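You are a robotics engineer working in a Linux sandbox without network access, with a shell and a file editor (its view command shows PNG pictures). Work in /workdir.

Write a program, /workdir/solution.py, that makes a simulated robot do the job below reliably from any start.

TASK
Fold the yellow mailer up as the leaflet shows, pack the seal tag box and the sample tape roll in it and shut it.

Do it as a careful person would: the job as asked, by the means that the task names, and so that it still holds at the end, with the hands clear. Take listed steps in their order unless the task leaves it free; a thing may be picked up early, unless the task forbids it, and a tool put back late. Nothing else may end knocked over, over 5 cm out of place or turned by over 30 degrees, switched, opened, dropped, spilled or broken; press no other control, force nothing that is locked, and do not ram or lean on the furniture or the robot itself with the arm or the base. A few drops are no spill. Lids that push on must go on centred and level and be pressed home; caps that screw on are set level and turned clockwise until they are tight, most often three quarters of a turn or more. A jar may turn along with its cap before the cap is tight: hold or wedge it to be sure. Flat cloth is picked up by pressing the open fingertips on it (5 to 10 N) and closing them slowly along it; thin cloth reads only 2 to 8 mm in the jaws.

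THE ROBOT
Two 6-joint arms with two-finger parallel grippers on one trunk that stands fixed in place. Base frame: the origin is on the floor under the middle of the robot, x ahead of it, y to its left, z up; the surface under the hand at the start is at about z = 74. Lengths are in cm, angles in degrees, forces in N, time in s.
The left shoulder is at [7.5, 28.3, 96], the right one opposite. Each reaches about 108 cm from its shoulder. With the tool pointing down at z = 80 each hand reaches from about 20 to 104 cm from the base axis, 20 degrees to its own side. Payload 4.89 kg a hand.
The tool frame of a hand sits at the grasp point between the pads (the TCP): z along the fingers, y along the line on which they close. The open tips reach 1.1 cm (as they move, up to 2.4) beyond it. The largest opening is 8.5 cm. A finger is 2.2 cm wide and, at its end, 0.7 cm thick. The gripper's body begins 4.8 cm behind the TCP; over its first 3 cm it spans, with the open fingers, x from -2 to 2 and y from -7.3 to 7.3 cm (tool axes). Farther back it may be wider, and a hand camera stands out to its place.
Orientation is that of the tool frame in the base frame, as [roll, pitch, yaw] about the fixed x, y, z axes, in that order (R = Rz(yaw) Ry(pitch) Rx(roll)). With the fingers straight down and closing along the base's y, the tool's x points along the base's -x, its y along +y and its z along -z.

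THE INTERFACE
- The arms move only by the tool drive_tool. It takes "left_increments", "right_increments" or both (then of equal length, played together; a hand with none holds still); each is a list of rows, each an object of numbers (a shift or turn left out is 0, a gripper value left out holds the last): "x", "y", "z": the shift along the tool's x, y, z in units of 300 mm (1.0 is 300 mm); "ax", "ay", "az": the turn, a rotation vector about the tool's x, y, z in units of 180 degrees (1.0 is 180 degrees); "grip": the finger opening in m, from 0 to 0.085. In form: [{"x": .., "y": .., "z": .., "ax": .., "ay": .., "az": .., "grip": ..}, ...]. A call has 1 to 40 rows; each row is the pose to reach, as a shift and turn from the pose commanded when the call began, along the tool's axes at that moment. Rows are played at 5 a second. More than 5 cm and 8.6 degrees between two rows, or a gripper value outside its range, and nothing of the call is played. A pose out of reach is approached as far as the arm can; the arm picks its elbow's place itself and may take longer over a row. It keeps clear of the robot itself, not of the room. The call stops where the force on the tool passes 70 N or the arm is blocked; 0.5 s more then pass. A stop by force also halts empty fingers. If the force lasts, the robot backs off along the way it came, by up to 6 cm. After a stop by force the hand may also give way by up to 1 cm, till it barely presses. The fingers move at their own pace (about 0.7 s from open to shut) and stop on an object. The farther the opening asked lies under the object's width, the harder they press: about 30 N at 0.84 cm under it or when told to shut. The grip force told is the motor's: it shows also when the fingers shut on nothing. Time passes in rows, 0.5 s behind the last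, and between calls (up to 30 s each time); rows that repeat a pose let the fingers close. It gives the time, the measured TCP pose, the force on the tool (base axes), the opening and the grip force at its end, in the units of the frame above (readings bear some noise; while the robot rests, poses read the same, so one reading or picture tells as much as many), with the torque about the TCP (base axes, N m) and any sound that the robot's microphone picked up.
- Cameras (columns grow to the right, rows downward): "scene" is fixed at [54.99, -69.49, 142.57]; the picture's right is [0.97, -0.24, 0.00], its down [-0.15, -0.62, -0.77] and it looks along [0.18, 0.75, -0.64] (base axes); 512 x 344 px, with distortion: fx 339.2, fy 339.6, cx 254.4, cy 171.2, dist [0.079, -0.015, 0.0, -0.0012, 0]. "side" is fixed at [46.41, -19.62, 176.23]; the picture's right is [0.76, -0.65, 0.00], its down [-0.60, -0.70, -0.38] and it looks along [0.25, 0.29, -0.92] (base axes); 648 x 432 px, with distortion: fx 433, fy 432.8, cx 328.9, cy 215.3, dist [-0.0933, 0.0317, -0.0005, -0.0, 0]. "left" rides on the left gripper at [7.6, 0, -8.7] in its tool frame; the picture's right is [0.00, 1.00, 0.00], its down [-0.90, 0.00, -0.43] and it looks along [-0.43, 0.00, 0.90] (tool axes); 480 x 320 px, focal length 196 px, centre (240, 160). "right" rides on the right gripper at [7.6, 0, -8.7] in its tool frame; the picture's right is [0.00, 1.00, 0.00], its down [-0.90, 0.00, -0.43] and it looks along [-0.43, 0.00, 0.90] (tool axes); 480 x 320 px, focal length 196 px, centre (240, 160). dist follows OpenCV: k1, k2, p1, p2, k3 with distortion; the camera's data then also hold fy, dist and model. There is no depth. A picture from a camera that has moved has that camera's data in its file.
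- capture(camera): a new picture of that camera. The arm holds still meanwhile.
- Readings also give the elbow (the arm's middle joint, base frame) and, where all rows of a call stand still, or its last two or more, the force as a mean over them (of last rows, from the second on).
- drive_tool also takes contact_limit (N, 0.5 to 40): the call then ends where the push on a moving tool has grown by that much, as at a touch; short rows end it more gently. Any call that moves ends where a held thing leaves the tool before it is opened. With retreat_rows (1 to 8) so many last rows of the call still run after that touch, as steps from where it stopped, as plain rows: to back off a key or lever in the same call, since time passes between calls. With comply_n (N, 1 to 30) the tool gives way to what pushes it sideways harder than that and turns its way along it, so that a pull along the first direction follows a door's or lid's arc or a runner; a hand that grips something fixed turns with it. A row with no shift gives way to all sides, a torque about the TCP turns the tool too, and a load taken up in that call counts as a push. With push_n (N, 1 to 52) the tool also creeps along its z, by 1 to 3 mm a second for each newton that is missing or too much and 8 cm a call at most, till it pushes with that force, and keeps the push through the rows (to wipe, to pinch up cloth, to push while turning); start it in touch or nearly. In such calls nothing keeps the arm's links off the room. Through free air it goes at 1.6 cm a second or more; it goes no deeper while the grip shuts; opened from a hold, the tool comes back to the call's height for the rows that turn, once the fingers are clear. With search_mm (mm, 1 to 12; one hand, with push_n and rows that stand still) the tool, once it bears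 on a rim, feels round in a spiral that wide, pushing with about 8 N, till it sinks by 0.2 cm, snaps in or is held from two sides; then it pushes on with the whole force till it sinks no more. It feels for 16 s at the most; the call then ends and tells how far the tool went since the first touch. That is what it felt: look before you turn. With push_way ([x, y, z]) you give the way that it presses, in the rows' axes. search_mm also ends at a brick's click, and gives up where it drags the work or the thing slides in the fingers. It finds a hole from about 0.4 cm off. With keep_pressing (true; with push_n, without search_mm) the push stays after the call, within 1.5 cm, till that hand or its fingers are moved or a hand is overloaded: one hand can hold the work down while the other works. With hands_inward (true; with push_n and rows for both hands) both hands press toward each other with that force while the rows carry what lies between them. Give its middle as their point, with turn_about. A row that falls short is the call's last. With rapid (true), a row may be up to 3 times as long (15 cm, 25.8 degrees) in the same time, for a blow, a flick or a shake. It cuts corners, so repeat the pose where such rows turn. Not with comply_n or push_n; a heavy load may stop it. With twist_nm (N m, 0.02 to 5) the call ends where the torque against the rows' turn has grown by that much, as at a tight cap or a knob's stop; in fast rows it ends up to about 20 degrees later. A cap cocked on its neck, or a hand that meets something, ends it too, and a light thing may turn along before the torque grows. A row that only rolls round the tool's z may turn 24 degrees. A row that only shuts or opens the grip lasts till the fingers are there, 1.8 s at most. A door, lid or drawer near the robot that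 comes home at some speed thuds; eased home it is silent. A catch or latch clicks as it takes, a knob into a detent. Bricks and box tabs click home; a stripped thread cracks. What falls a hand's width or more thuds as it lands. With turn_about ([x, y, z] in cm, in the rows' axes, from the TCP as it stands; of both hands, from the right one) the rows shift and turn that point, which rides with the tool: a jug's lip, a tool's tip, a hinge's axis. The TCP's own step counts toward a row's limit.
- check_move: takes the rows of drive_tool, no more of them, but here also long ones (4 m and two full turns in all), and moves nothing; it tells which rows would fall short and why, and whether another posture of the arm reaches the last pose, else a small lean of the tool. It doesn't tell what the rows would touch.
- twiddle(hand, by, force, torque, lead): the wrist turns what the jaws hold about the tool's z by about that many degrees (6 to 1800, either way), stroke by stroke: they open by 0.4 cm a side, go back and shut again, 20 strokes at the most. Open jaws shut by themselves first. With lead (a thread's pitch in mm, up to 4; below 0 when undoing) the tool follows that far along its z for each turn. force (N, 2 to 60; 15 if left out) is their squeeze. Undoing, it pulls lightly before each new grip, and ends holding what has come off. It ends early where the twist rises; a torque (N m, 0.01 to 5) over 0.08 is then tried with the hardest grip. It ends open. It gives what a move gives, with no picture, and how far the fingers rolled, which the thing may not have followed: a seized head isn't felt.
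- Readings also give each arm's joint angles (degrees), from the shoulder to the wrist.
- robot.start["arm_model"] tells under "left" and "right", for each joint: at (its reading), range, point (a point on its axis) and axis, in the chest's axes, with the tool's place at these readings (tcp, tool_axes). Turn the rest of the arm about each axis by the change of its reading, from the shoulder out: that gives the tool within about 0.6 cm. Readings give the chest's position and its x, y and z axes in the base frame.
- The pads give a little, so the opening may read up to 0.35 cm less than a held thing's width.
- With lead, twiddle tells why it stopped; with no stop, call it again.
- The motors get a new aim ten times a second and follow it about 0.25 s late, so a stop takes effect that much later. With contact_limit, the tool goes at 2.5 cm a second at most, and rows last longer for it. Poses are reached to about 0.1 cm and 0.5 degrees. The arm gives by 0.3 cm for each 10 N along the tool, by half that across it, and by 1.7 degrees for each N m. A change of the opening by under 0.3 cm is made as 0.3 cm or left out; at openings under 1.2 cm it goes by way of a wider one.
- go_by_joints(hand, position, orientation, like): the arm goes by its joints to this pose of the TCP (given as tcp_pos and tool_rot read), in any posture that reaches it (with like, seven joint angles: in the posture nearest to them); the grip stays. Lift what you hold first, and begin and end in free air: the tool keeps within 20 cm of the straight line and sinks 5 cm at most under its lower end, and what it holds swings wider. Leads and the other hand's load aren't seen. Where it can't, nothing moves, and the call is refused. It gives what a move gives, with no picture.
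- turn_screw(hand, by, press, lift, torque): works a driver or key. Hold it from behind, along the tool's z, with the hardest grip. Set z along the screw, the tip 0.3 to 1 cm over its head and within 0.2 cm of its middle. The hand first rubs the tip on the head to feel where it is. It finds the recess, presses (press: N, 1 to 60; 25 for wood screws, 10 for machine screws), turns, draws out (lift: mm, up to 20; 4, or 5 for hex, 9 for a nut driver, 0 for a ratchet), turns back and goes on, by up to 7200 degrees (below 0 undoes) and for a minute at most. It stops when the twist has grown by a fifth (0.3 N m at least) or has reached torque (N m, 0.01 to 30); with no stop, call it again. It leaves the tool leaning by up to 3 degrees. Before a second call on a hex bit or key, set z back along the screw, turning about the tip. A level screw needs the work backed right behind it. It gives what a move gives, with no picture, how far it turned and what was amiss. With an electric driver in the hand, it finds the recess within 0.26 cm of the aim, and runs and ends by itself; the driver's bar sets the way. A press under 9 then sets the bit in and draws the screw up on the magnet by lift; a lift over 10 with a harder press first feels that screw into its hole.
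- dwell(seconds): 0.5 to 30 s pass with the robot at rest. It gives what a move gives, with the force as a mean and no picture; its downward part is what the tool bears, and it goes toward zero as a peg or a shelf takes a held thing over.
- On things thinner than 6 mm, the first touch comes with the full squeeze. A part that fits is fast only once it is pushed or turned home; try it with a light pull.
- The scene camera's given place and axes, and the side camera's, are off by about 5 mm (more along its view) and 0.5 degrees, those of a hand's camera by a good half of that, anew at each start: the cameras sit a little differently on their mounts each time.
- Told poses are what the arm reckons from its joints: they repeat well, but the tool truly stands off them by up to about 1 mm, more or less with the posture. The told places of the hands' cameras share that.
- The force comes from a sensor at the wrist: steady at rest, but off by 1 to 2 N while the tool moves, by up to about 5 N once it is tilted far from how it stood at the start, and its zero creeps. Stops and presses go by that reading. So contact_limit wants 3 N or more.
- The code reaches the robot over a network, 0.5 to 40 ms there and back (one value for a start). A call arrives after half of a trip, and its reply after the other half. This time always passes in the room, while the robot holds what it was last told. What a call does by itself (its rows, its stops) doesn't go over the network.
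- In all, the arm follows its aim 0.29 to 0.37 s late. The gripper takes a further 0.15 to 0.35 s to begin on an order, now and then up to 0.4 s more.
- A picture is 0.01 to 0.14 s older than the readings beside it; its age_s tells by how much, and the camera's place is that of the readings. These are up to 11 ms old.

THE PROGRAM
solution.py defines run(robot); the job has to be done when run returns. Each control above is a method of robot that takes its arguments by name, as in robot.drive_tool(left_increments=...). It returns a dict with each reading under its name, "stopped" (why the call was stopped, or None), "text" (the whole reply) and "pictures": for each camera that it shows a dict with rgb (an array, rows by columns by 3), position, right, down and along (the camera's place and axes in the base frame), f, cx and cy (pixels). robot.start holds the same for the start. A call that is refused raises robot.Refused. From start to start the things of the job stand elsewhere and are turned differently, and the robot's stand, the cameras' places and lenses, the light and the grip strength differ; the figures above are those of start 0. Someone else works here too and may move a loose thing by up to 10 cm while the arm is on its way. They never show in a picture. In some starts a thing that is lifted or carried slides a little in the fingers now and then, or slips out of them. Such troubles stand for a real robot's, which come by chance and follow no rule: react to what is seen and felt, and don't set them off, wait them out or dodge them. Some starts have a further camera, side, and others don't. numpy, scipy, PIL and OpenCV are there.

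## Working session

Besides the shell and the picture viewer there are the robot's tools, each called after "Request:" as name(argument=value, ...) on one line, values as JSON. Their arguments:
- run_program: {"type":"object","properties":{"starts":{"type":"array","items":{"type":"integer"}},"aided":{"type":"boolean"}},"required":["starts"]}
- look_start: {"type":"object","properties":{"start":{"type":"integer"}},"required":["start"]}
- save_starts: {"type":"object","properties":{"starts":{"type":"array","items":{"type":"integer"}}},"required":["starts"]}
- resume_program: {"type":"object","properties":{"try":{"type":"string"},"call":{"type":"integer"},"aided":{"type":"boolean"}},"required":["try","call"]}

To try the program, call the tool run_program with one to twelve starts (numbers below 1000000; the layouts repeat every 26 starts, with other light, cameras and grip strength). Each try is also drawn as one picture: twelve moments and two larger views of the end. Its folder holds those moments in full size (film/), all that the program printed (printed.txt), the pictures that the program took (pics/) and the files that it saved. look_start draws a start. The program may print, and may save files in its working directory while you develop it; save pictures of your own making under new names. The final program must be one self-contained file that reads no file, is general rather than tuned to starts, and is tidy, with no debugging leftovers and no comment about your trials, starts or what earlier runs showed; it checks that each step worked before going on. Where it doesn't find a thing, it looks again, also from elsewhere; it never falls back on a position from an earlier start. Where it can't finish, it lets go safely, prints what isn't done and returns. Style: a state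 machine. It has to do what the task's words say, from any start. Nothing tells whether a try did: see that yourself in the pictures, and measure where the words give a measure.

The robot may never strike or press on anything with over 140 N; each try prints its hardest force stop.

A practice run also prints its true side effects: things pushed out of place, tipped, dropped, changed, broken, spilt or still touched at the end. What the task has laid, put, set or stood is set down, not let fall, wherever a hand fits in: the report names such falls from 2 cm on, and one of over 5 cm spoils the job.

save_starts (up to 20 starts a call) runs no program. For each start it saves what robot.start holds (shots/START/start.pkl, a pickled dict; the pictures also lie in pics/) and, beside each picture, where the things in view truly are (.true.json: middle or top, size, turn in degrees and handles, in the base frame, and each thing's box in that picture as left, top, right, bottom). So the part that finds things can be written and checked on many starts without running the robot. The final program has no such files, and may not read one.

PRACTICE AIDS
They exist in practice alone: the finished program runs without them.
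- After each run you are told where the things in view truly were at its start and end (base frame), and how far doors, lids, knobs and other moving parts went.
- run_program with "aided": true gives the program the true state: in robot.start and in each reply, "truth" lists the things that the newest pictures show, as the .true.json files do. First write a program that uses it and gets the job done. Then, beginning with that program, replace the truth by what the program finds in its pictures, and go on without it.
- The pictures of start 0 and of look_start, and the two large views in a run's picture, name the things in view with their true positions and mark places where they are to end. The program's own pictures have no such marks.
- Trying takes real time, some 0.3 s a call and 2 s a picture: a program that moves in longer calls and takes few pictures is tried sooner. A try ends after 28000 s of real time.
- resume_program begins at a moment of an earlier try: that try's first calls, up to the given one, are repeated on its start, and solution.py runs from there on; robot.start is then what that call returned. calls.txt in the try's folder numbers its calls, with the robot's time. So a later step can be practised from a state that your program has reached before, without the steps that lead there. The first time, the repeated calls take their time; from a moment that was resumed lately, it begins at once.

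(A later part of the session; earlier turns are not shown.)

```bash
cd /workdir && cat src/d_job.py
```

```text
WALL_INSET, FLAP_INSET, PACK_INSET = 6.5, 2.3, 8.0
LOOKOUTS = (68, 0), (62, -16), (62, 16), (76, 0)
SQUEEZE = 0.55
FROM_FRONT = attitude(spin=90, side=25, back=-50)


def attitude_above(axes):
    """These tool axes with the lean taken out."""
    return to_pose(to_numbers((np.zeros(3), axes, 0)) * (1, 1, 1, 0, 0, 0, 1, 1))[1]


def table(x, *rows):
    """Interpolates in rows of (x, values...)."""
    rows = np.array(rows, float)
    return [np.interp(x, rows[:, 0], column) for column in rows.T[1:]]


class Skills:
    """The motions that the job is made of, in the frame of the mailer as it was last seen."""

    def __init__(self, robot):
        self.arms = Arms(robot)
        self.mount = {hand: np.zeros(6) for hand in HANDS}
        self.box = self.edge = None
        self.folds = {}

    def go(self, hand, path, **options):
        return self.arms.move({hand: path}, **options)

    def ease(self, hand, path, limit=15):
        """Goes slowly where there is little room, and gives up at a touch."""
        if not self.go(hand, path, limit=limit):
            raise Setback(f'the {hand} hand met something')

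    def pinch(self, hand, pose, least, most):
        """Shuts the fingers on card of about this thickness."""
        self.go(hand, pose, hold=5)
        self.dbg('pinched %.2f' % self.arms.opening(hand), ())
        if not least < self.arms.opening(hand) < most:
            raise Setback(f'the {hand} hand missed its hold')

    def back_off(self):
        """Eases both hands' grips and draws them up from wherever they are."""
        for hand in HANDS:
            self.arms.settle(hand)
            opening = min(self.arms.opening(hand) + 1.2, 8.5) if self.arms.opening(hand) > 0.15 else 0.0
            self.go(hand, self.arms.shifted(hand, opening=opening), hold=3)
        for hand in HANDS:
            position, axes, opening = self.arms.aim[hand]
            if position[2] < TABLE_Z + 24:
                out = position - 7 * axes[:, 2]
                self.go(hand, [(out, axes, opening), (vec(*out[:2], TABLE_Z + 29), attitude_above(axes), opening)], step=1.5)

    def look(self, poses):
        """Takes these hands to their poses and a picture with each."""
        self.arms.move(poses, hold=2)
        views = [View(hand, self.arms.picture(hand), self.mount[hand], self.arms.aim) for hand in poses]
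        self.record(views)
        return views

    def overview(self, x=68.0, y=0.0):
        middle = Frame(x, y, SQUARE)
        return self.look({HAND[end]: middle.tip((16 * end, 0, 36), attitude(back=8)) for end in ENDS})

    def station(self, inset):
        """The mailer's frame with its middle this far in from the table's edge, square to it."""
        return Frame(*self.edge.world((0, inset, 0))[:2], self.edge.yaw)

    def watch_pose(self, end):
        return self.box.tip((end * 12.5, 3, 25.5), attitude(spin=-10 * end))

    def press(self, hand, u, v, axes, newtons, opening=0.0):
        """Comes down on the mailer and pins it to the table."""
        poses = [self.box.against((u, v, CARD + rise), UP, axes, opening) for rise in (14, 7.5, 0.3)]
        self.go(hand, poses[:2])
        self.go(hand, poses[2], step=1.0)
        self.arms.push(hand, -UP, newtons, keep=True)

    def let_go(self, hand):
        self.arms.settle(hand)
        self.go(hand, [self.arms.shifted(hand, lift * UP) for lift in (0.7, 1.4, 3.0, 13)], step=3)

    def slide(self, goals, middle, across):
        """Slides the mailer through these frames under two fingertips, set this far to each side of a middle."""
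        tracks = {end: [frame.world(middle + end * across) for frame in [self.box] + goals] for end in ENDS}
        for track in tracks.values():
            way = track[-1] - track[-2]
            track.append(track[-1] + 0.6 * way / max(np.linalg.norm(way), 0.3))

        def follow(stages, **options):
            self.arms.move({HAND[end]: [Frame(*track[k][:2], SQUARE).against(
                (0, 0, CARD + rise), UP, attitude(side=12 * end, back=-12)) for k, rise in stages]
                for end, track in tracks.items()}, **options)
        follow([(0, 12), (0, 3.0)])
        follow([(0, -1.1)], step=0.7, hold=1)
        follow([(k + 1, -1.1) for k in range(len(goals) + 1)], step=1.0, hold=2)
        follow([(-1, -0.3), (-1, 0.6), (-1, 10)])
        self.box = goals[-1]

    def grip_pose(self, item, frame, rise, spare):
        """The hand's pose round a thing in this frame, raised so far and with so much room in the jaws."""
        position, axes, _ = frame.tip((0, 0, 0.6 + rise), attitude(back=-13), item.width)
        return position, axes, min(item.width + spare, 8.5)

    def has_grip(self, item):
        return self.arms.reply[item.hand + '_grip_force'] > 5 and abs(self.arms.opening(item.hand) - item.width) < 0.6

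    def pick(self, item):
        """Grips a thing, provided that it still lies where it was seen."""
        frame = item.find(self.look({item.hand: self.grip_pose(item, item.frame, 11, 2.8)}))
        if frame is None or np.linalg.norm(frame.origin - item.frame.origin) > 3:
            return False
        if item.round:
            frame = Frame(frame.x, frame.y, item.frame.yaw)
        else:
            frame = Frame(frame.x, frame.y, item.frame.yaw + wrap(2 * (frame.yaw - item.frame.yaw)) / 2)
        item.frame = frame
        self.go(item.hand, [self.grip_pose(item, frame, rise, 2.8) for rise in (9, 2.4)], step=2)
        if self.go(item.hand, self.grip_pose(item, frame, 0, 2.8), limit=8):
            self.go(item.hand, self.grip_pose(item, frame, 0, -SQUEEZE), hold=5)
        self.dbg('grip %.2f %.1f' % (self.arms.opening(item.hand), self.arms.reply[item.hand + '_grip_force']), ())
        if not self.has_grip(item):
            self.release(item, 2.8, 12)
        return self.has_grip(item)

    def carry(self, item, stages):
        """Takes the held thing through these (frame, rise). Tells whether it is still held."""
        poses = [self.grip_pose(item, frame, rise, -SQUEEZE) for frame, rise in stages]
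        return self.go(item.hand, poses, step=2.5, carrying=True) and self.has_grip(item)

    def set_down(self, item, frame, floor):
        """Lowers the held thing till it bears. Tells whether that was on a floor this high."""
        poses = [self.grip_pose(item, frame, floor + rise, -SQUEEZE) for rise in (2.5, 0.6, -0.15)]
        height = self.arms.aim[item.hand][0][2]
        self.go(item.hand, [pose for pose in poses if pose[0][2] < height], step=0.5, limit=6, carrying=True)
        self.dbg('set down %.2f' % (self.arms.aim[item.hand][0][2] - poses[-1][0][2]), ())
        return self.arms.aim[item.hand][0][2] < poses[-1][0][2] + 1.4

    def release(self, item, spare, rise):
        self.go(item.hand, self.arms.shifted(item.hand, opening=min(item.width + spare, 8.5)), hold=3)
        self.go(item.hand, self.arms.shifted(item.hand, -rise * self.arms.aim[item.hand][1][:, 2]), step=2.5)

    def stow(self, item, u):
        """Brings the held thing over the end wall and sets it on the mailer's floor, or else back beside it."""
        def at(u, v):
            return Frame(*self.box.world((u, v, 0))[:2], self.box.yaw)
        beside, above = at(19 * np.sign(self.box.local(item.frame.origin)[0]), -1), at(u, -1)
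        held = self.carry(item, [(item.frame, 1.0), (beside, 1.0), (beside, 8.2), (above, 8.2)])
        if held and not self.set_down(item, at(u, 0.3), CARD) and self.has_grip(item):
            if self.carry(item, [(above, 8.2), (beside, 8.2), (beside, 3.0)]):
                self.set_down(item, beside, 0.0)
        self.release(item, 0.8, 12)

    def nudge(self, item, goal):
        """Pushes the roll along the mailer's floor toward the right end."""
        u, v, _ = self.box.local(item.frame.origin)
        axes, first, last = attitude(back=-13), max(u - item.radius - 1.4, -4.6), goal - item.radius - 0.65
        self.go(item.hand, [self.box.tip((first, v - 0.2 * z, z), axes) for z in (16, 7.5)])
        self.ease(item.hand, self.box.tip((first, v, 1.0), axes), limit=6)
        self.go(item.hand, [self.box.tip((last, v, 1.0), axes), self.box.tip((last - 0.6, v, 1.2), axes)], step=0.8)
        self.go(item.hand, self.box.tip((last - 0.6, v - 3, 15), axes))

    def reach_under_front(self):
        box = self.box
        self.go('right', [box.tip((17, -9, 14), attitude(spin=60, side=15, back=-15)),
                          box.tip((16.5, -11, 3), attitude(spin=90, side=25, back=-40))])
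        self.ease('right', box.tip((16, -11, -2.4), FROM_FRONT))
        self.go('right', box.tip((4, -10.4, -2.4), FROM_FRONT), step=1.5)

    def leave_by_right(self):
        self.go('right', [self.box.tip((17.5, -10.5, 3), attitude(spin=90, side=25, back=-42)),
                          self.box.tip((20, -8, 15), attitude(spin=45, side=15, back=-10))])

    def crease_back_wall(self):
        """Pins the back wall and lifts all that lies in front of it, so that the lid will stand off the table."""
        def lift(angle):
            along, normal = vec(0, -cos(angle), sin(angle)), vec(0, -sin(angle), -cos(angle))
            return self.box.against(vec(4, BACK, 0) + 15 * along, normal, FROM_FRONT)
        self.press('left', -3, 9.2, attitude(spin=-90, side=-12, back=8), 20)
        self.reach_under_front()
        self.go('right', [lift(a) for a in steps(0, 62, 5)], step=1.5, hold=3)
        self.dbg('lifted')
        self.go('right', [lift(a) for a in steps(62, 12, 8)], step=2.5)
        self.leave_by_right()
        self.let_go('left')
        self.folds['back'] = 27

    def push_lid(self, angle, out=0.0):
        """The right hand's pose that bears the lid with the back wall at this angle."""
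        u, v, side, back = table(angle, (45, 7.8, 23.2, 52, 0), (75, 7.8, 23.6, 42, 12), (95, 5, 24, 20, 12),
                                 (110, 3, 22.5, 8, 12), (134, 2, 15.5, 0, 18), (140, 2, 10, 0, 20))
        edge, normal = on_panel('back', u + out, v, {'back': angle})
        self.show({'back': angle}, 'tuck' if v > 21 else 'lid back')
        return self.box.under(edge, normal, attitude(side=side, back=back), table(angle, (75, 2.4), (110, 0))[0])

    def push_front(self, angle):
        self.show({'front': angle}, 'front')
        return self.box.against(*on_panel('front', 4.0, -9.9, {'front': angle}), FROM_FRONT)

    def hold_base(self):
        self.press('left', -5.2, 0.3, attitude(side=-4, back=-15), 35)

    def reach_under_lid(self):
        """Brings the right fingertip in under the lid from the side. Gives the angle at which it is there."""
        angle = np.clip(self.folds['back'] - 11, 13, 75)
        self.go('right', [self.box.tip((24, 4, 22), attitude(side=30)), self.push_lid(angle + 6, 9)])
        self.go('right', [self.push_lid(angle, 4), self.push_lid(angle)], step=1.5)
        return angle

    def lift_lid(self):
        self.go('right', [self.push_lid(a) for a in steps(self.reach_under_lid(), 92, 5)], step=1.8, hold=2)
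        self.dbg('lid up')
        self.go('right', [self.push_lid(a) for a in steps(92, 38, 7)] + [self.push_lid(38, 8)], step=2.5)
        self.go('right', self.box.tip((24, 4, 22), attitude(side=30)))
        self.folds['back'] = 47

    def lift_front(self):
        self.reach_under_front()
        self.go('right', [self.push_front(a) for a in steps(-10, 104, 10)], step=0.9, hold=2)
        self.dbg('front up')
        self.go('right', [self.push_front(a) for a in steps(104, 20, 15)])
        self.leave_by_right()
        self.folds['front'] = 50

    def overfold_back_wall(self):
        """Bends the back wall so far forward that it springs back to upright."""
        self.press('left', -19, 0, attitude(spin=-90, side=-15), 30, opening=6.0)
        angles = np.r_[steps(self.reach_under_lid(), 134, 5), steps(136, 140, 2), steps(144, 168, 3)]
        self.go('right', [self.push_lid(a) for a in angles], step=1.8)
        self.arms.wait(5)
        self.dbg('back over')
        self.go('right', [self.push_lid(a) for a in angles[::-1] if a > 78] + [self.push_lid(78, 10)], step=2)
        self.go('right', self.box.tip((18, 6, 27), attitude(side=10)))
        self.folds['back'] = 92
        self.let_go('left')

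    def holding_front(self, end, angle, opening, out=0.0):
        """The pose of this end's hand astride the front wall, with the wall at this angle."""
        axes, shift = placement('front', {'front': angle})
        self.show({'front': angle}, 'front')
        return self.box.tip(axes @ vec(5 * end, FRONT - 2.4 - out, HINGE_Z) + shift,
                            attitude(spin=90 * end, side=18 * end, back=angle - 90), opening)

    def take_front(self, end):
        """Takes the front wall near this end and holds it upright."""
        hand, rest = HAND[end], self.folds['front']
        self.go(hand, [self.holding_front(end, angle, 2.6, out) for angle, out in ((80, 11), (rest, 5.2))], step=3)
        self.ease(hand, self.holding_front(end, rest, 2.6, 0.1))
        self.pinch(hand, self.holding_front(end, rest, 0), 0.15, 0.6)
        self.go(hand, [self.holding_front(end, a, 0) for a in steps(rest, 91.5, 6)], swing=6, hold=2)
        self.folds['front'] = 91
        self.dbg('front upright')

    def leave_front(self, end, rest):
        """Eases the front wall back to where it rests and lets go of it."""
        hand = HAND[end]
        self.go(hand, [self.holding_front(end, a, 0) for a in steps(91.5, rest, 7)])
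        self.go(hand, self.arms.shifted(hand, opening=2.6), hold=3)
        self.go(hand, [self.holding_front(end, angle, 2.6, out) for angle, out in ((rest, 5.5), (max(rest, 80), 11))], step=3)
        self.folds['front'] = rest

    def drag(self, hand, goal):
        """Takes the mailer, which this hand grips, along the table to the goal."""
        position, axes, opening = self.arms.aim[hand]
        self.go(hand, (goal.world(self.box.local(position)), goal.axes @ self.box.axes.T @ axes, opening),
                step=0.8, swing=2, hold=2)
        self.box = goal

    def right_back_wall(self, end):
        """Nudges the back wall upright again by the top of the lid."""
        def push(angle):
            return self.box.against(*on_panel('back', 2 * end, 24, {'back': angle}), attitude(side=10 * end, back=14))
        self.go(HAND[end], [self.box.tip((end * 20, 0, 26), attitude(side=10 * end)),
                            self.box.tip((end * 18, 13, 24), attitude(side=10 * end, back=14)), push(68)])
        self.go(HAND[end], [push(a) for a in steps(68, 97, 6)], step=1.8, hold=3)
        self.dbg('back pushed')
        self.go(HAND[end], [push(88), push(78), self.box.tip((end * 18, 10, 26), attitude(side=10 * end, back=14)),
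                            self.box.tip((end * 24, -6, 18), attitude())])
        self.dbg('back free')

    def fold_ears(self, end):
        box, hand = self.box, HAND[end]
        for side, wall in ((1, 'back'), (-1, 'front')):
            ear = f'{hand} {wall} ear'

            def push(angle, gap=0.0):
                point, normal = on_panel(ear, end * (EAR + 3.5), side * 8.0, {**self.folds, ear: angle})
                lean = table(angle, (-50, 25), (20, 8), (90, 0), (155, -25))[0]
                self.show({ear: angle}, ear)
                return box.against(point + gap * normal, normal, attitude(side=55 * end, back=side * lean))
            wide = [box.tip((end * 21, 0, 8), attitude(side=45 * end)),
                    box.tip((end * 18, side * 11, 4), attitude(side=55 * end, back=side * 25))]
            self.go(hand, wide + [push(-45, 1.0)])
            self.go(hand, [push(a) for a in steps(-45, 155, 12)], step=1.0, hold=8)
            self.dbg('ear over')
            self.go(hand, [push(a, 0.3) for a in steps(155, 85, 15)] + [box.tip((end * 15, 0, 4), attitude(side=55 * end))], step=2)
            self.folds[ear] = 86
        self.go(hand, box.tip((end * 22, -4, 14), attitude(side=20 * end)))

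    def roll_flap(self, end):
        """Lifts the end flap from under the table's edge, rolls it over the ears and presses its tab home."""
        box, hand = self.box, HAND[end]
        outer, top, inner = (f'{hand} {part}' for part in ('outer', 'top', 'inner'))
        axes = attitude(spin=90 * end, side=15 * end, back=-55)
        self.go(hand, [box.tip((end * 20, -6, 12), attitude(spin=70 * end, side=15 * end, back=-20)),
                       box.tip((end * 20, -7.2, 2), attitude(spin=90 * end, side=15 * end, back=-42)),
                       box.tip((end * 20, -7.2, -2.6), axes)], step=2.5)
        self.ease(hand, [box.tip((end * 20, v, -2.4), axes) for v in (-5.5, -4.0)], limit=10)

        def raised(angle):
            spin, side, back, u, v = table(angle, (35, 90, 15, -55, 20, -4.8), (60, 70, 30, -45, 20, -4.8),
                                           (75, 35, 25, -28, 20.3, -3.2), (90, 0, 12, -15, 20.6, -1.5))
            self.show({outer: angle}, inner)
            return box.under(*on_panel(outer, end * u, v, {outer: angle}), attitude(end * spin, end * side, back), 1.8)

        def astride(z, opening, side=0.0):
            self.show({outer: 90, top: 90, inner: 90}, inner + ' ' + outer + ' ' + top)
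            return box.tip((end * EAR, np.interp(z, (1, 8), (-0.3, -1.5)), z), attitude(side=end * side, back=-15), opening)
        self.go(hand, [raised(x) for x in steps(0, 90, 5)], step=1.4, swing=7)
        self.dbg('lift')
        self.go(hand, [astride(9.8, 0, 8), astride(8.3, 6, 8)], step=0.3, hold=3)
        self.go(hand, [astride(3.6, 6, 6), astride(1.5, 6)], step=0.7)
        self.dbg('in')
        for _ in range(3):
            self.go(hand, [astride(1.5, 4.5), astride(1.6, 3.0), astride(1.8, 1.8), astride(1.9, 0, 2)], step=0.1, hold=5)
            self.dbg('pinch %.1f' % self.arms.opening(hand))
            if self.arms.opening(hand) < 1.2:
                break
        self.go(hand, astride(2.0, 2.6), hold=3)
        self.go(hand, astride(8.0, 2.6), step=2)
        self.go(hand, astride(8.0, 0), hold=3)
        self.dbg('over')
        for z in (6.9, 6.4, 5.9, 5.4, 5.0):
            self.go(hand, box.tip((end * EAR, 0.6, z), attitude(back=-12)), step=0.25, hold=2)
            self.dbg('down %.1f' % z)
        self.folds.update({outer: 90, top: 90, inner: 90})
        self.go(hand, astride(10, 0), step=1)
        self.dbg('free')

    def holding_end(self, end, rise, opening):
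        return self.box.tip((end * EAR, -1.6 - 0.4 * rise, 3.2 + rise), attitude(back=-25), opening)

    def take_end(self, end):
        """Holds the mailer by a finished end wall."""
        self.go(HAND[end], [self.holding_end(end, rise, 3.4) for rise in (12, 4.8)], step=3)
        self.ease(HAND[end], self.holding_end(end, 0, 3.4))
        self.pinch(HAND[end], self.holding_end(end, 0, 0), 0.6, 1.6)

    def leave_end(self, end):
        self.go(HAND[end], self.holding_end(end, 0, 2.6), hold=3)
        self.go(HAND[end], [self.holding_end(end, 5, 2.6), self.box.tip((end * 24, -8, 16), attitude(back=-10))], step=3)

    def fold_wing(self, end):
        box, hand = self.box, HAND[end]
        wing = hand + ' wing'

        def push(angle, gap=0.0):
            lid = table(angle, (0, 0), (25, 8), (90, 0), (160, -6))[0]
            point, normal = on_panel(wing, end * 12.3, 16.6, {'back': 89, 'lid': lid, wing: angle})
            self.show({'lid': lid, wing: angle}, wing)
            lean = table(angle, (0, 18), (90, -5), (160, -28))[0]
            return box.against(point + gap * normal, normal, attitude(side=55 * end, back=lean))
        self.go(hand, [box.tip((end * 22, 2, 14), attitude(side=45 * end)),
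                       box.tip((end * 18, 9, 13), attitude(side=55 * end, back=18)), push(-10, 1.0)])
        self.go(hand, [push(a) for a in steps(-10, 162, 12)], step=1.0, hold=8)
        self.dbg('wing over')
        self.go(hand, [push(a, 0.3) for a in steps(162, 85, 15)] + [box.tip((end * 15, -2, 12), attitude(side=55 * end))], step=2)
        self.folds[wing] = 88
        self.go(hand, box.tip((end * 22, -6, 16), attitude(side=15 * end)))

    def crease_tuck(self):
        box = self.box

        def grip(tuck, opening, out=0.0):
            lid = -15 * min(1, tuck / 100)
            axes, shift = placement('tuck', {'back': 89, 'lid': lid, 'tuck': tuck})
            self.show({'lid': lid, 'tuck': tuck}, 'tuck')
            return box.tip(axes @ vec(4, TUCK + 2.0 + out, HINGE_Z) + shift, attitude(spin=90, back=1 - lid - tuck), opening)
        self.go('right', [box.tip((16, -2, 26), attitude(spin=45)), grip(0, 5, 6), grip(0, 5)], step=3)
        self.pinch('right', grip(0, 0), 0.15, 0.6)
        self.go('right', [grip(a, 0) for a in steps(0, 108, 6)], swing=6, hold=3)
        self.dbg('tuck over')
        self.go('right', [grip(a, 0) for a in steps(108, 58, 7)])
        self.go('right', grip(58, 3), hold=3)
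        self.go('right', grip(58, 3, 6), step=2)
        self.folds['tuck'] = 56

    def astride_lid(self, lid, tuck, reach, rise=0.0):
        """The right hand's pose with one fingertip on the tuck and the other as high on the lid."""
        folds = {'back': 89, 'lid': lid, 'tuck': tuck}
        front = on_panel('tuck', 0, TUCK + reach, folds)[0]
        hinge, corner = (on_panel('lid', 0, v, folds)[0] for v in (LID, TUCK))
        back = np.interp(front[2], (hinge[2], corner[2]), (hinge[1], corner[1]))
        self.show({'lid': lid, 'tuck': tuck}, 'tuck lid')
        opening = max(back - front[1], 4.2)
        return self.box.tip((0, front[1] + opening / 2, front[2] + rise), attitude(spin=90), opening)

    def shut_lid(self):
        box = self.box

        def spanning(z):
            return box.tip((0, -1.9, z), attitude(spin=90), 8.2)
        self.go('right', [box.tip((6, -2, 27), attitude(spin=90, back=-20), 4), self.astride_lid(0, 56, 3.8, 4)])
        stages = [(0, 56, 3.8), (4, 75, 3.8), (9, 92, 3.8), (15, 108, 3.8)] + [(a, 112, 3.4) for a in steps(20, 42, 5)]
        self.go('right', [self.astride_lid(*stage) for stage in stages], step=0.7)
        self.dbg('lid 42')
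        stages = (48, 120, 3.0), (55, 122, 3.0), (61, 119, 3.0), (66, 114, 2.9), (70, 110, 2.6)
        self.go('right', [self.astride_lid(*stage, rise=-0.3) for stage in stages], step=0.25, hold=2)
        self.dbg('lid 70')
        self.go('right', spanning(6.8), step=0.3, hold=3)
        self.dbg('opened')
        self.go('right', spanning(5.6), step=0.15, hold=2)
        self.dbg('down')
        self.go('right', spanning(12), step=0.7)
        self.folds.update({'lid': 91, 'tuck': 88})
```

```bash
cd /workdir && cat src/e_states.py src/dev.py; cat build.sh lg dry.py
```

```text
def ears_of(end):
    return [f'{HAND[end]} {wall} ear' for wall in ('back', 'front')]


def flap_of(end):
    return [f'{HAND[end]} {part}' for part in ('outer', 'top', 'inner')]


class Job(Skills):
    """The state machine. Each state is a method that does one step and names the next state. Most steps
    lead to 'inspect', which measures what they did and goes on, or back, by that."""

    def __init__(self, robot):
        super().__init__(robot)
        self.roll, self.tag_box = self.items = things_to_pack()
        self.open_ends = [1, -1]
        self.packed = False
        self.doubts = []
        self.end = self.item = None

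    def survey(self):
        """Finds the flat blank, the things to pack and the table's edge."""
        views = []
        for x, y in LOOKOUTS:
            views += self.overview(x, y)
            self.box, self.folds, match = search_mailer(views, {})
            self.edge = table_edge(views)
            for item in self.items:
                item.frame = item.find(views)
            self.cmp('survey %.2f' % match, items=True)
            if match > 0.85 and self.edge and all(item.frame for item in self.items):
                break
        else:
            raise Trouble("the mailer, a thing to pack or the table's edge cannot be found")
        if self.in_the_way():
            return 'park'
        return 'turn' if self.off_station(WALL_INSET, 0.6, 2) else 'calibrate'

    def lane(self):
        """The least and the greatest y that the blank will sweep over."""
        ys = np.concatenate(mailer_faces(self.box, {}, 300 * UP))[:, 1]
        return min(ys.min(), -SWEEP - 2), max(ys.max(), SWEEP + 2)

    def in_the_way(self):
        low, high = self.lane()
        return [item for item in self.items if low - item.radius - 1.5 < item.frame.y < high + item.radius + 1.5]

    def off_station(self, inset, reach, degrees):
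        goal = self.station(inset)
        u, v, _ = goal.local(self.box.origin)
        return abs(u) > 4 * reach or abs(v) > reach or abs(wrap(self.box.yaw - goal.yaw)) > degrees

    def park(self):
        """Sets aside what the blank would sweep over."""
        low, high = self.lane()
        for item in self.in_the_way():
            y = high + item.radius + 5 if item.hand == 'left' else low - item.radius - 5
            spot = Frame(np.clip(item.frame.x, self.edge.x + 12, 76), y, SQUARE)
            if self.pick(item):
                if self.carry(item, [(item.frame, 1.0), (spot, 1.0)]):
                    self.set_down(item, spot, 0.0)
                self.release(item, 2.8, 10)
        return 'survey'

    def turn(self):
        """Turns the flat blank a stage toward square, or, once it is nearly so, slides it to the table's edge."""
        goals = [self.station(WALL_INSET)]
        swing = wrap(goals[0].yaw - self.box.yaw)
        if abs(swing) > 12:
            swing = np.clip(1.2 * swing, -70, 70)
            goals = [Frame(*(vec(FAR_LIMIT - SWEEP, 0, 0) - turn(UP, yaw) @ PIVOT)[:2], yaw)
                     for yaw in steps(self.box.yaw, self.box.yaw + swing, 6)]
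        self.slide(goals, PIVOT, turn(UP, SQUARE - self.box.yaw - swing / 2) @ vec(12, 0, 0))
        return 'survey'

    def calibrate(self):
        """Learns from the flat blank how the cameras sit on the hands."""
        views = self.overview()
        for spin, u, v, z, side in (90, 13, 4, 20, 0), (-60, 22, 4, 24, 10):
            views += self.look({HAND[end]: self.box.tip((u * end, v, z), attitude(spin * end, side * end)) for end in ENDS})
        box, mount = calibrate(views, self.box)
        for view in views:
            view.mount = mount[view.hand]
        edge = table_edge(views)
        if edge is None or min(fit_mailer([view], box, {}, reaches=())[2] for view in views) < 0.85:
            return 'survey'
        self.box, self.mount, self.edge = box, mount, edge
        self.cmp('calibrated edge %.2f %.2f' % (self.edge.x, self.edge.yaw))
        return 'survey' if self.off_station(WALL_INSET, 1.0, 3) else 'crease'

    def measure(self, ends=ENDS):
        """Looks at the mailer: where it is and how its creases stand. Searches for it if it is not where it was."""
        free = ['back', 'front'] if len(self.open_ends) == 2 else ['lid', 'tuck']
        views = self.look({HAND[end]: self.watch_pose(end) for end in ends})
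        box, folds, match = read_mailer(views, self.box, self.folds, free, self.doubts)
        for x, y in LOOKOUTS if ends == ENDS else ():
            if match < 0.85:
                views = self.overview(x, y)
                box = search_mailer(views, self.folds)[0]
                if box:
                    box, folds, match = read_mailer(views, box, self.folds, free, self.doubts + [[name] for name in free])
        if match < 0.75:
            raise Setback('the mailer cannot be made out')
        self.box, self.folds = box, folds
        self.cmp('seen %.2f %s' % (match, ' '.join('%s=%d' % (SH(n), folds.get(n, 0)) for n in dict.fromkeys(free + [d[0] for d in self.doubts]))))
        return views

    def bent(self, *names):
        return min(self.folds.get(name, 0.0) for name in names)

    def inspect(self):
        """Names the first step of the leaflet that is still to do."""
        views = self.measure()
        self.doubts = []
        self.open_ends = [end for end in (1, -1) if end in self.open_ends or self.bent(*flap_of(end)) < 75]
        if len(self.open_ends) == 2:
            if self.bent('back') < 10:
                return 'survey'
            if self.off_station(WALL_INSET, *((1.0, 3.5) if self.bent('front') < 42 else (4.5, 10))):
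                return 'place'
            if self.bent('back') < 38 or self.bent('front') < 42:
                return 'walls'
            if self.bent('back') < 72:
                return 'overfold'
        for self.end in self.open_ends[::-1]:
            if self.bent(*ears_of(self.end)) < 55:
                return 'ears'
        if self.open_ends:
            self.end = self.open_ends[0]
            return 'roll_end'
        if self.bent('lid') > 86:
            return 'done'
        if self.off_station(PACK_INSET, 1.5, 5):
            return 'square'
        if not self.packed:
            return self.packing_step(views)
        for self.end in (1, -1):
            if self.bent(HAND[self.end] + ' wing') < 70:
                return 'wing'
        return 'tuck' if self.bent('tuck') < 40 else 'lid'

    def inside(self, place):
        u, v, _ = self.box.local(place)
        return abs(u) < OUTER and abs(v) < BACK

    def packing_step(self, views):
        for self.item in self.items:
            item = self.item
            item.frame = item.find(views)
            if item.frame is None and any(self.inside(place) for _, place in item.sightings(views)):
                continue
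            for x, y in LOOKOUTS:
                item.frame = item.frame or item.find(self.overview(x, y))
            if item.frame is None:
                raise Trouble(f'the {item.name} cannot be found')
            self.dbg('%s %.2f %s' % (item.name, item.score, self.box.local(item.frame.origin)[:2]), ())
            if not self.inside(item.frame.origin):
                return 'pack'
            if item is self.roll and self.box.local(item.frame.origin)[0] < 3.9:
                return 'make_room'
        self.packed = True
        self.end = 1
        return 'wing'

    def place(self):
        """Slides the half-folded mailer back to the table's edge by its end flaps."""
        self.slide([self.station(WALL_INSET)], np.zeros(3), vec(13, 0, 0))
        return 'inspect'

    def crease(self):
        self.doubts = [['back']]
        self.crease_back_wall()
        return 'walls'

    def walls(self):
        """Raises the back wall, and then the front wall, about half way."""
        self.doubts = [['back'], ['front']]
        self.hold_base()
        self.measure(ends=(1,))
        if self.bent('back') < 16:
            self.let_go('left')
            return 'crease'
        if self.bent('back') < 38:
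            self.lift_lid()
            self.measure(ends=(1,))
        if self.bent('back') >= 38 and self.bent('front') < 42 and not self.off_station(WALL_INSET, 1.3, 4):
            self.lift_front()
        self.let_go('left')
        return 'inspect'

    def overfold(self):
        self.doubts = [['back']]
        self.overfold_back_wall()
        self.folds.update({ear: -38 for end in ENDS for ear in ears_of(end)[:1]})
        return 'inspect'

    def ears(self):
        self.doubts = [[ear] for ear in ears_of(self.end)]
        self.hold_for(self.end)
        self.fold_ears(self.end)
        self.unhold_for(self.end)
        return 'inspect'

    def hold_for(self, end):
        """Steadies the mailer with the other hand: by its end wall, or by the front wall till there is one."""
        if -end in self.open_ends:
            self.take_front(-end)
        else:
            self.take_end(-end)

    def unhold_for(self, end):
        if -end in self.open_ends:
            self.leave_front(-end, 53 if end in self.open_ends else 90)
        else:
            self.leave_end(-end)

    def roll_end(self):
        end, clicks = self.end, self.arms.clicks
        self.doubts = [flap_of(end)]
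        self.hold_for(end)
        self.drag(HAND[-end], self.station(FLAP_INSET))
        if -end in self.open_ends:
            self.right_back_wall(end)
        self.roll_flap(end)
        if self.arms.clicks > clicks:
            self.open_ends.remove(end)
            self.folds.update({'back': 89, 'front': 90, **dict.fromkeys(ears_of(end), 89)})
        if not self.open_ends:
            self.go(HAND[end], self.watch_pose(end))
            self.drag(HAND[-end], self.station(PACK_INSET))
        self.unhold_for(end)
        return 'inspect'

    def square(self):
        self.take_end(1)
        self.drag('right', self.station(PACK_INSET))
        self.leave_end(1)
        return 'inspect'

    def pack(self):
        if self.pick(self.item):
            self.stow(self.item, 1.6 if self.item is self.roll else -2.0)
        return 'inspect'

    def make_room(self):
        self.nudge(self.roll, 4.8)
        return 'inspect'

    def wing(self):
        self.doubts = [[HAND[self.end] + ' wing']]
        self.take_end(-self.end)
        self.fold_wing(self.end)
        self.leave_end(-self.end)
        return 'inspect'

    def tuck(self):
        self.doubts = [['tuck']]
        self.take_end(-1)
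        self.crease_tuck()
        self.leave_end(-1)
        return 'inspect'

    def lid(self):
        self.doubts = [['lid'], ['tuck']]
        self.shut_lid()
        return 'inspect'

    def recover(self):
        self.back_off()
        return 'inspect' if self.bent('back') > 10 else 'survey'

    def give_up(self, reason):
        left = 'folding, packing and shutting' if self.open_ends else 'shutting' if self.packed else 'packing and shutting'
        print(f'Not done: {left} the mailer, as {reason}.')
        try:
            self.back_off()
        except (Setback, self.arms.robot.Refused) as halt:
            print(f'The hands stay where they are: {halt}')


VISITS = {'survey': 24, 'turn': 12, 'inspect': 45, 'park': 6, 'pack': 8, 'ears': 5, 'roll_end': 5, 'wing': 5, 'recover': 8}


def run(robot):
    job, visits, state = Job(robot), Counter(), 'survey'
    job = Dev(robot); state = job.first_state()
    while state != 'done':
        visits[state] += 1
        job.enter(state)
        try:
            if visits[state] > VISITS.get(state, 3):
                raise Trouble(f'the step "{state}" did not work')
            state = getattr(job, state)()
        except (Setback, robot.Refused) as reason:
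            print(f'{state}: {reason}')
            state = 'recover'
        except Trouble as reason:
            job.give_up(reason)
            return
    print('The mailer is folded, packed and shut.')
import pickle
np.set_printoptions(suppress=True, precision=2, linewidth=200)
import builtins
def print(*a):
    with open('log.txt','a') as f: builtins.print(*a,file=f)
PIV={'front wall':(0,-5.16),'back wall':(0,5.16),'left outer wall':(-9.32,0),'right outer wall':(9.32,0)}
def SH(n): return ''.join(w[0] for w in n.split()) if ' ' in n else n
def fmt(d): return ' '.join('%s=%s'%kv for kv in sorted(d.items()))
class Dev(Job):
    truth={}; count=0; state=''
    def __init__(s,robot):
        robot=Counting(robot); super().__init__(robot); s.robot=robot; s.pics=[]; s.truth={}; s.aided='truth' in robot.start
        s.cams=[c for c in ('side','scene') if c in robot.start.get('pictures',{})] or ['side','scene']
        def picture(camera):
            r=robot.capture(camera=camera); s.take(r); s.pics.append((camera,r['pictures'][camera],dict(s.arms.aim))); return r['pictures'][camera]
        s.arms.picture=picture
    def take(s,r):
        t=r.get('truth')
        if t:
            for x in (t['things'] if isinstance(t, dict) else t): s.truth[x['name']] = x
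    def note(s, cams):
        if s.aided:
            for c in cams:
                if c in s.cams or c in HANDS: s.take(s.robot.capture(camera=c))
    def record(s,views):
        if s.folds: s.note(('side',) if 'side' in s.cams else ('scene',))
        s.count+=1; f=s.true_pose()
        pickle.dump(dict(state=s.state,pics=s.pics,truth=s.truth,true=f and (f.x,f.y,f.yaw),box=s.box and (s.box.x,s.box.y,s.box.yaw),folds=dict(s.folds),doubts=s.doubts,open_ends=list(s.open_ends),edge=s.edge and (s.edge.x,s.edge.y,s.edge.yaw),call=CALLS[0],mount=s.mount,angles=s.angles()),open('look%02d.pkl'%s.count,'wb'))
        s.pics=[]; s.last=s.truth; s.truth={}
    def angles(s): return {SH(n.replace('yellow mailer ', '')): round(t['now']) for n, t in s.truth.items() if 'now' in t and abs(t['now'])>1}
    def true_pose(s):
        m=s.truth.get('yellow mailer'); A=[];B=[]
        for n,uv in PIV.items():
            t=s.truth.get('yellow mailer '+n)
            if t: A.append(uv);B.append(t['pivot'][:2])
        if m: A.append((0,0)); B.append(m['centre'][:2])
        if len(A)<2: return m and Frame(*m['centre'][:2],m['yaw'])
        A=np.array(A);B=np.array(B);A0=A-A.mean(0);B0=B-B.mean(0)
        yaw=np.degrees(np.arctan2((A0[:,0]*B0[:,1]-A0[:,1]*B0[:,0]).sum(),(A0*B0).sum()))
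        return Frame(*(B.mean(0)-turn(UP,yaw)[:2,:2]@A.mean(0)),yaw)
    def off(s):
        f=s.true_pose(); m=s.truth.get('yellow mailer',{})
        return 'd%s %.1f%s'%(s.box.local(f.origin)[:2],wrap(f.yaw-s.box.yaw),' t%s'%m['tilt'] if m.get('tilt') else '') if f and s.box else ''
    def cmp(s,tag,items=False):
        s.truth=s.last; out=''
        if items:
            out='edge '+('%.2f %.1f'%(s.edge.x,s.edge.yaw) if s.edge else 'none')
            for it in s.items:
                t=s.truth.get(it.name); out+=' | %.2f '%it.score
                if it.frame: out+='(%.0f %.0f)'%(it.frame.x,it.frame.y)+(' %s'%(t['centre'][:2]-it.frame.origin[:2]) if t else '')
        print('*%d'%s.count,tag,s.box and '(%.1f %.1f %.1f)'%(s.box.x,s.box.y,s.box.yaw),s.off(),fmt(s.angles()),out); s.truth={}
    def dbg(s, tag, cams=('side',)):
        s.truth={}; s.note(cams if 'side' in s.cams else [c.replace('side','scene') for c in cams]); a=s.arms
        its=' '.join('%s%s'%(SH(it.name),s.box.local(s.truth[it.name]['centre'])) for it in s.items if it.name in s.truth and tag=='packed')
        print(' ',tag,s.off(),fmt({k:v for k,v in s.angles().items() if abs(v-s.shown.get(k,0))>1}),its,'L',np.round(s.box.axes.T@a.force('left')),'R',np.round(s.box.axes.T@a.force('right')))
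        s.shown={**s.shown,**s.angles()}; s.truth={}
    shown={}
    def first_state(s): return 'survey'
    def enter(s,state):
        s.state=state
        if state!='inspect': print('==',state,s.end if state in('ears','roll_end','wing') else '','t=%d'%s.arms.reply['t'],'c=%d'%CALLS[0])
CALLS=[0]
_drive=Arms.drive
def _d(s,plan,**k):
    _drive(s,plan,**k); t=s.reply['text']
    if s.reply['stopped'] and 'limit' not in k or 'passed its limit' in t: print('   STOP',s.reply['stopped'][:100])
    for l in t.split('\n'):
        if l.strip() and not l.startswith(('t:','left_','right_','chest','truth','stopped','played','left joints','right joints','stops so far')): print('   #',l[:160])
Arms.drive=_d
class Counting:
    def __init__(s,r): s.r=r; s.start=r.start; s.Refused=r.Refused
    def __getattr__(s,n):
        def f(**k): CALLS[0]+=1; return getattr(s.r,n)(**k)
        return f
Job.show=lambda *a: None
#!/bin/bash
cd /workdir; for f in src/[a-z]_*.py src/dev.py exp.py; do cat $f; echo; echo; done > solution.py; python3 -m py_compile solution.py; date
#!/bin/bash
grep -v -e 'stops so far' -e 'joints allow' -e 'out of reach, appr' runs/$1/log.txt | sed -e 's/ L \[/ L[/; s/\. / /g; s/\.\]/]/g; s/  */ /g; s/stopped in //; s/; the commanded pose is now the measured one//; s/(the readings.*//' | cut -c1-${2:-150}
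import sys,numpy as np,cv2,kin,kin_hull,solution as S
def inside(poly,Q):
    a=poly; b=np.roll(poly,-1,0); x=Q[:,0:1]; y=Q[:,1:2]
    c=((a[:,1]>y)!=(b[:,1]>y))&(x<(b[:,0]-a[:,0])*(y-a[:,1])/(b[:,1]-a[:,1]+1e-12)+a[:,0])
    return c.sum(1)%2==1
sys.path.insert(0,'/workdir/tmp'); from col import truth,P as POSES
start=int(sys.argv[1]); first=sys.argv[2] if len(sys.argv)>2 else 'survey'; last=sys.argv[3] if len(sys.argv)>3 else 'done'
import pickle,os
_st=pickle.load(open('/workdir/shots/%d/start.pkl'%start,'rb'))
class _R: start=_st
edge=S.table_edge([S.View(h,_st['pictures'][h],np.zeros(6),S.Arms(_R).aim) for h in S.HANDS]); edge=round((edge.x-53.2)/5)*5+53.2
r=kin.Fake(start,edge); J=[]; tags=[]; near={}; QUIET=os.environ.get('Q')
def dbg(s,tag,*a,**k):
    out=r.report()+' '+('' if QUIET else ' '.join('%s=%.1f'%kv for kv in near.items() if kv[1]<.1 and 'body' in kv[0]))
    if out.strip(): print('  --',s.state,tag[:12],out, where if near.get('grippers',9)<1 else '')
    near.clear()
pend=[]; where=[]
def show(s,f,act): pend.append((dict(f),act))
known={}
_tip=S.Frame.tip
def tip(s,*a,**k):
    p=_tip(s,*a,**k)
    if pend: known[tuple(np.round(p[0],3))]=pend.pop(); pend.clear()
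    return p
S.Frame.tip=tip
def dist(P,name,folds):
    R,t=S.placement(name,folds); Q=(P-t)@R; poly=np.array(S.PANELS[name][3],float)
    a=poly; b=np.roll(poly,-1,0); d=b-a; w=Q[:,None,:2]-a; tt=np.clip((w*d).sum(2)/np.maximum((d*d).sum(1),1e-9),0,1)
    e=np.linalg.norm(w-tt[...,None]*d,axis=2).min(1); e[inside(poly,Q[:,:2])]=0
    return np.hypot(e,np.maximum(np.abs(Q[:,2]-.15)-.15,0)).min()
state=[{},'']
def check():
    if not J: return
    j=J[0]; C={}
    for h,(p,R,o) in r.pose.items():
        k=known.get(tuple(np.round(p,3)))
        if k is None and len(known):
            K=np.array(list(known)); d=np.linalg.norm(K-p,axis=1); i=d.argmin()
            if d[i]<.05: k=known[tuple(K[i])]
        if k and h in r.moving: state[:]=k; state.append(True)
        pad,body=kin_hull.cloud(o); C[h]=(j.box.local(p+pad@R.T),j.box.local(p+body@R.T))
    on=len(state)>2; f,act=state[:2]; del state[2:]
    for h,(pad,body) in C.items():
        H=h[0].upper()
        for n in S.PANELS:
            par=n; moved=False
            while par: moved|=par in f; par=S.PANELS[par][0]
            if moved and not on: continue
            folds={**j.folds,**(f if on else {})}
            for tag,P in (('pad',pad),('body',body)):
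                if tag=='pad' and (n in act or abs(S.placement(n,folds)[0][2,2])>.99 and S.placement(n,folds)[1][2]<1): continue
                key=H+tag+':'+n.replace(' ','_'); near[key]=min(near.get(key,9),dist(P,n,folds))
        W=j.box.world(body); near[H+'table']=min(near.get(H+'table',9),np.hypot(np.maximum(edge-W[:,0],0),np.maximum(W[:,2]-74,0)).min())
    from scipy.spatial import cKDTree
    D=cKDTree(np.vstack(C['left'])).query(np.vstack(C['right']))[0]
    if D.min()<near.get('grippers',9): near['grippers']=D.min(); where[:]=[np.round(np.vstack(C['right'])[D.argmin()],1),np.round(C['right'][0][0],1)]
r.check=check
S.Dev.dbg=dbg; S.Dev.cmp=dbg; S.Job.show=show
def look(s,poses): s.arms.move(poses,hold=2); return [type('V',(),{'hand':'left'})()]
S.Dev.look=look
j=S.Dev(r); T=truth(start); p=POSES[str(start)]; j.box=S.Frame(*p); j.edge=S.Frame(edge,0,-90)
if first!='survey': j.box=j.station(6.5)
for it in j.items: it.score=1
if not QUIET: J.append(j)
S.search_mailer=lambda *a:(j.box,{},1); S.table_edge=lambda v:j.edge; S.calibrate=lambda v,f:(f,j.mount); S.read_mailer=lambda v,f,fo,*a,**k:(f,fo,1); S.fit_mailer=lambda *a,**k:(0,0,1)
S.Dev.pinch=lambda s,h,p,*a:s.go(h,p); S.print=lambda *a:None
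_r=S.Dev.roll_flap
def rf(s,e): _r(s,e); s.arms.clicks+=1
S.Dev.roll_flap=rf
_n=S.Dev.nudge
def nu(s,it,g): _n(s,it,g); it.frame=S.Frame(*s.box.world((g,0,0))[:2],-90)
S.Dev.nudge=nu
for it in j.items: c=T[it.name]; it.frame=S.Frame(*c['centre'][:2],-90 if it.round else (c['yaw']+90)%180-180)
S.Item.find=lambda s,*a,**k:s.frame; S.Item.sightings=lambda *a:[]; S.Dev.has_grip=lambda *a:True
_c=S.Dev.carry
def carry(s,item,stages): item.frame=stages[-1][0]; return _c(s,item,stages)
S.Dev.carry=carry
st=first; seq=[]
while st!=last and len(seq)<70: j.state=st; seq.append(st); st=getattr(j,st)(); dbg(j,'end')
print(start,edge,'t=%d'%r.t,' '.join(x for x in seq if x not in('survey','inspect')))
```

```bash
cd /workdir && ./build.sh && for s in 0 4 19; do Q=1 python3 dry.py $s; done; cat kin.py | head -80; ls runs | tail -20
```

```text
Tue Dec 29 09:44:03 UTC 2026
  -- crease lifted Rj4=10.8  
  -- walls front up Rj4=10.8  
  -- roll_end lift Rj4=0.1  
  -- roll_end lift Lj4=0.2  
  -- make_room end hands=2.1  
  -- tuck tuck over hands=2.2  
  -- tuck end hands=2.2  
  -- lid lid 42 hands=1.2  
0 53.2 t=497 turn turn calibrate crease walls overfold ears ears roll_end roll_end pack make_room pack wing wing tuck lid
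  -- walls lid up Rfar=1.5  
  -- make_room end hands=2.1  
  -- tuck tuck over hands=2.2  
  -- tuck end hands=2.2  
  -- lid lid 42 hands=1.2  
4 63.2 t=531 park turn turn turn calibrate crease walls overfold ears ears roll_end roll_end pack make_room pack wing wing tuck lid
  -- roll_end lift Rj4=11.1  
  -- roll_end lift Lj4=11.0  
  -- make_room end hands=2.1  
  -- tuck tuck over hands=2.2  
  -- tuck end hands=2.2  
  -- lid lid 42 hands=1.2  
19 58.2 t=524 park turn turn calibrate crease walls overfold ears ears roll_end roll_end pack make_room pack wing wing tuck lid
"""dev only: kinematic stand-in for the robot"""
import numpy as np, pickle
from scipy.spatial.transform import Rotation as Ro
IDX=[0,1,3,4,5,6]
class Arm:
    def __init__(s,m,chest):
        s.at=np.array(m['at']); s.rng=np.array(m['range']); s.pt=np.array(m['point'])+chest; s.ax=np.array(m['axis'])
        s.tcp=np.array(m['tcp'])+chest; s.R0=Ro.from_matrix(np.array(m['tool_axes']).T).as_matrix(); s.q=s.at.copy()
    def fk(s,q):
        R=np.eye(3); t=np.zeros(3); pts=[]; axs=[]
        for i in IDX:
            p=R@s.pt[i]+t; a=R@s.ax[i]; a/=np.linalg.norm(a); pts.append(p); axs.append(a)
            Q=Ro.from_rotvec(a*np.radians(q[i]-s.at[i])).as_matrix(); R=Q@R; t=Q@(t-p)+p
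        return R@s.tcp+t,R@s.R0,np.array(pts),np.array(axs)
    def ik(s,p,R,clip=False):
        q=s.q.copy()
        for it in range(40):
            P,Q,pts,axs=s.fk(q); e=np.r_[p-P,20*Ro.from_matrix(R@Q.T).as_rotvec()]
            if np.linalg.norm(e)<.01: break
            J=np.vstack([np.cross(axs,P-pts).T,20*axs.T]); d=np.linalg.solve(J.T@J+.5*np.eye(6),J.T@e)
            d*=min(1,.3/np.abs(d).max()); q[IDX]+=np.degrees(d)
        s.q=q; s.pts=pts; s.sv=np.linalg.svd(J)[1][-1] if it else getattr(s,'sv',9)
        return np.linalg.norm(e)
def hull(opening):
    """points on the gripper in tool axes, with radii"""
    reach=np.sqrt(32.5-(opening/2-.47)**2)-3.27; P=[]
    for sg in (-1,1):
        for x in (-.6,.6):
            for z in (.4,1.4,2.4,3.4): P.append((x,sg*(opening/2+.3),reach-z,.45))
        for x in (-1,1):
            P+= [(x,sg*(opening/2+2.2),reach-5.2,1),(x,sg*(opening/2+1.2),reach-4.6,.8),(x,sg*(5.2+opening*.13),-6.3,1),(x,sg*(3.8+opening*.33),reach-7,1)]
    P+=[(0,0,z,4) for z in (-9,-12,-15,-18,-21,-24)]
    P+=[(-4,y,-10,2) for y in (-1.5,1.5)]+[(7.9,y,-9.8,1.9) for y in (-2.5,0,2.5)]+[(5,0,-10.5,1.8)]
    return np.array(P)
class Fake:
    class Refused(Exception): pass
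    def __init__(s,start=17,edge=58.3):
        s.start=pickle.load(open('/workdir/shots/%d/start.pkl'%start,'rb')); s.edge=edge
        s.arm={h:Arm(s.start['arm_model'][h],np.array(s.start['chest position'])) for h in ('left','right')}
        s.pose={h:(np.array(s.start[h+'_tcp_pos']),Ro.from_euler('xyz',s.start[h+'_tool_rot'],degrees=True).as_matrix(),8.5) for h in s.arm}
        for h in s.arm: s.arm[h].ik(*s.pose[h][:2])
        s.t=0; s.log=[]; s.reset()
    def check(s): pass
    def reset(s): s.worst={}
    def note(s,k,v):
        if v<s.worst.get(k,1e9): s.worst[k]=v
    def body(s,h):
        p,R,o=s.pose[h]; H=hull(o); P=p+H[:,:3]@R.T; a=s.arm[h].pts
        L=[(*a[5],5),(*a[4],5),(*a[3],5.5),(*(a[4]+(a[4]-a[5])*.2),4.5)]+[(*(a[3]+(a[2]-a[3])*t),5.5) for t in (.15,.3,.5,.75,1)]
        return np.vstack([np.c_[P,H[:,3]],L])
    def reply(s):
        r={'stopped':None,'text':'','t':s.t}
        for h,(p,R,o) in s.pose.items():
            r[h+'_tcp_pos']=list(p); r[h+'_tool_rot']=list(Ro.from_matrix(R).as_euler('xyz',degrees=True)); r[h+'_opening']=o
            r[h+'_ft_force']=[0,0,0]; r[h+'_torque']=[0,0,0]; r[h+'_grip_force']=0; r[h+'_joint angles']=list(s.arm[h].q)
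        return r
    def dwell(s,seconds): s.t+=seconds; return s.reply()
    def drive_tool(s,left_increments=None,right_increments=None,**k):
        rows={h:r for h,r in (('left',left_increments),('right',right_increments)) if r}; base=dict(s.pose)
        n=len(next(iter(rows.values()))); s.t+=.5+.2*n
        for i in range(n):
            for h,rr in rows.items():
                r=rr[i]; p,R,o=base[h]
                new=(p+R@np.array([r['x'],r['y'],r['z']])*30,R@Ro.from_rotvec(np.pi*np.array([r['ax'],r['ay'],r['az']])).as_matrix(),r['grip']*100)
                s.pose[h]=new; a=s.arm[h]; e=a.ik(*new[:2]); H=h[0].upper()
                s.note(H+'reach',-e); s.note(H+'sv',a.sv)
                for j in IDX: s.note(H+'j%d'%j,min(a.q[j]-a.rng[j,0],a.rng[j,1]-a.q[j]))
            s.moving=list(rows); s.check()
            B={h:s.body(h) for h in s.arm}
            A,C=B['left'],B['right']; D=np.linalg.norm(A[:,None,:3]-C[None,:,:3],axis=2)-A[:,None,3]-C[None,:,3]; s.note('hands',min(D[-12:].min(),D[:,-12:].min()))
            for h in rows:
                b=B[h][-9:]; d=np.hypot(np.maximum(s.edge-b[:,0],0),np.maximum(b[:,2]-74,0))-b[:,3]; s.note(h[0].upper()+'table',d.min())
                b=B[h]; s.note(h[0].upper()+'far',100-(b[:,0]+b[:,3])[b[:,2]-b[:,3]<105].max(initial=0))
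        return s.reply()
    def report(s):
        lim={'reach':-.1,'sv':3,'j':12,'hands':3,'table':1.5,'far':2,'trunk':0}; out=[]
        for k,v in s.worst.items():
            kk=k if k=='hands' else ('j' if k[1]=='j' else k[1:])
            if v<lim[kk]: out.append('%s=%.1f'%(k,v))
        s.reset(); return ' '.join(out)
018_start17
019_start17
020_start17
021_start17
022_start17
023_start17
024_start17
025_start17
026_start17
027_start17
028_start17
029_start17
030_start17
031_start17
032_start17
033_start17
034_start10
034_start19
034_start4
035_start10
```

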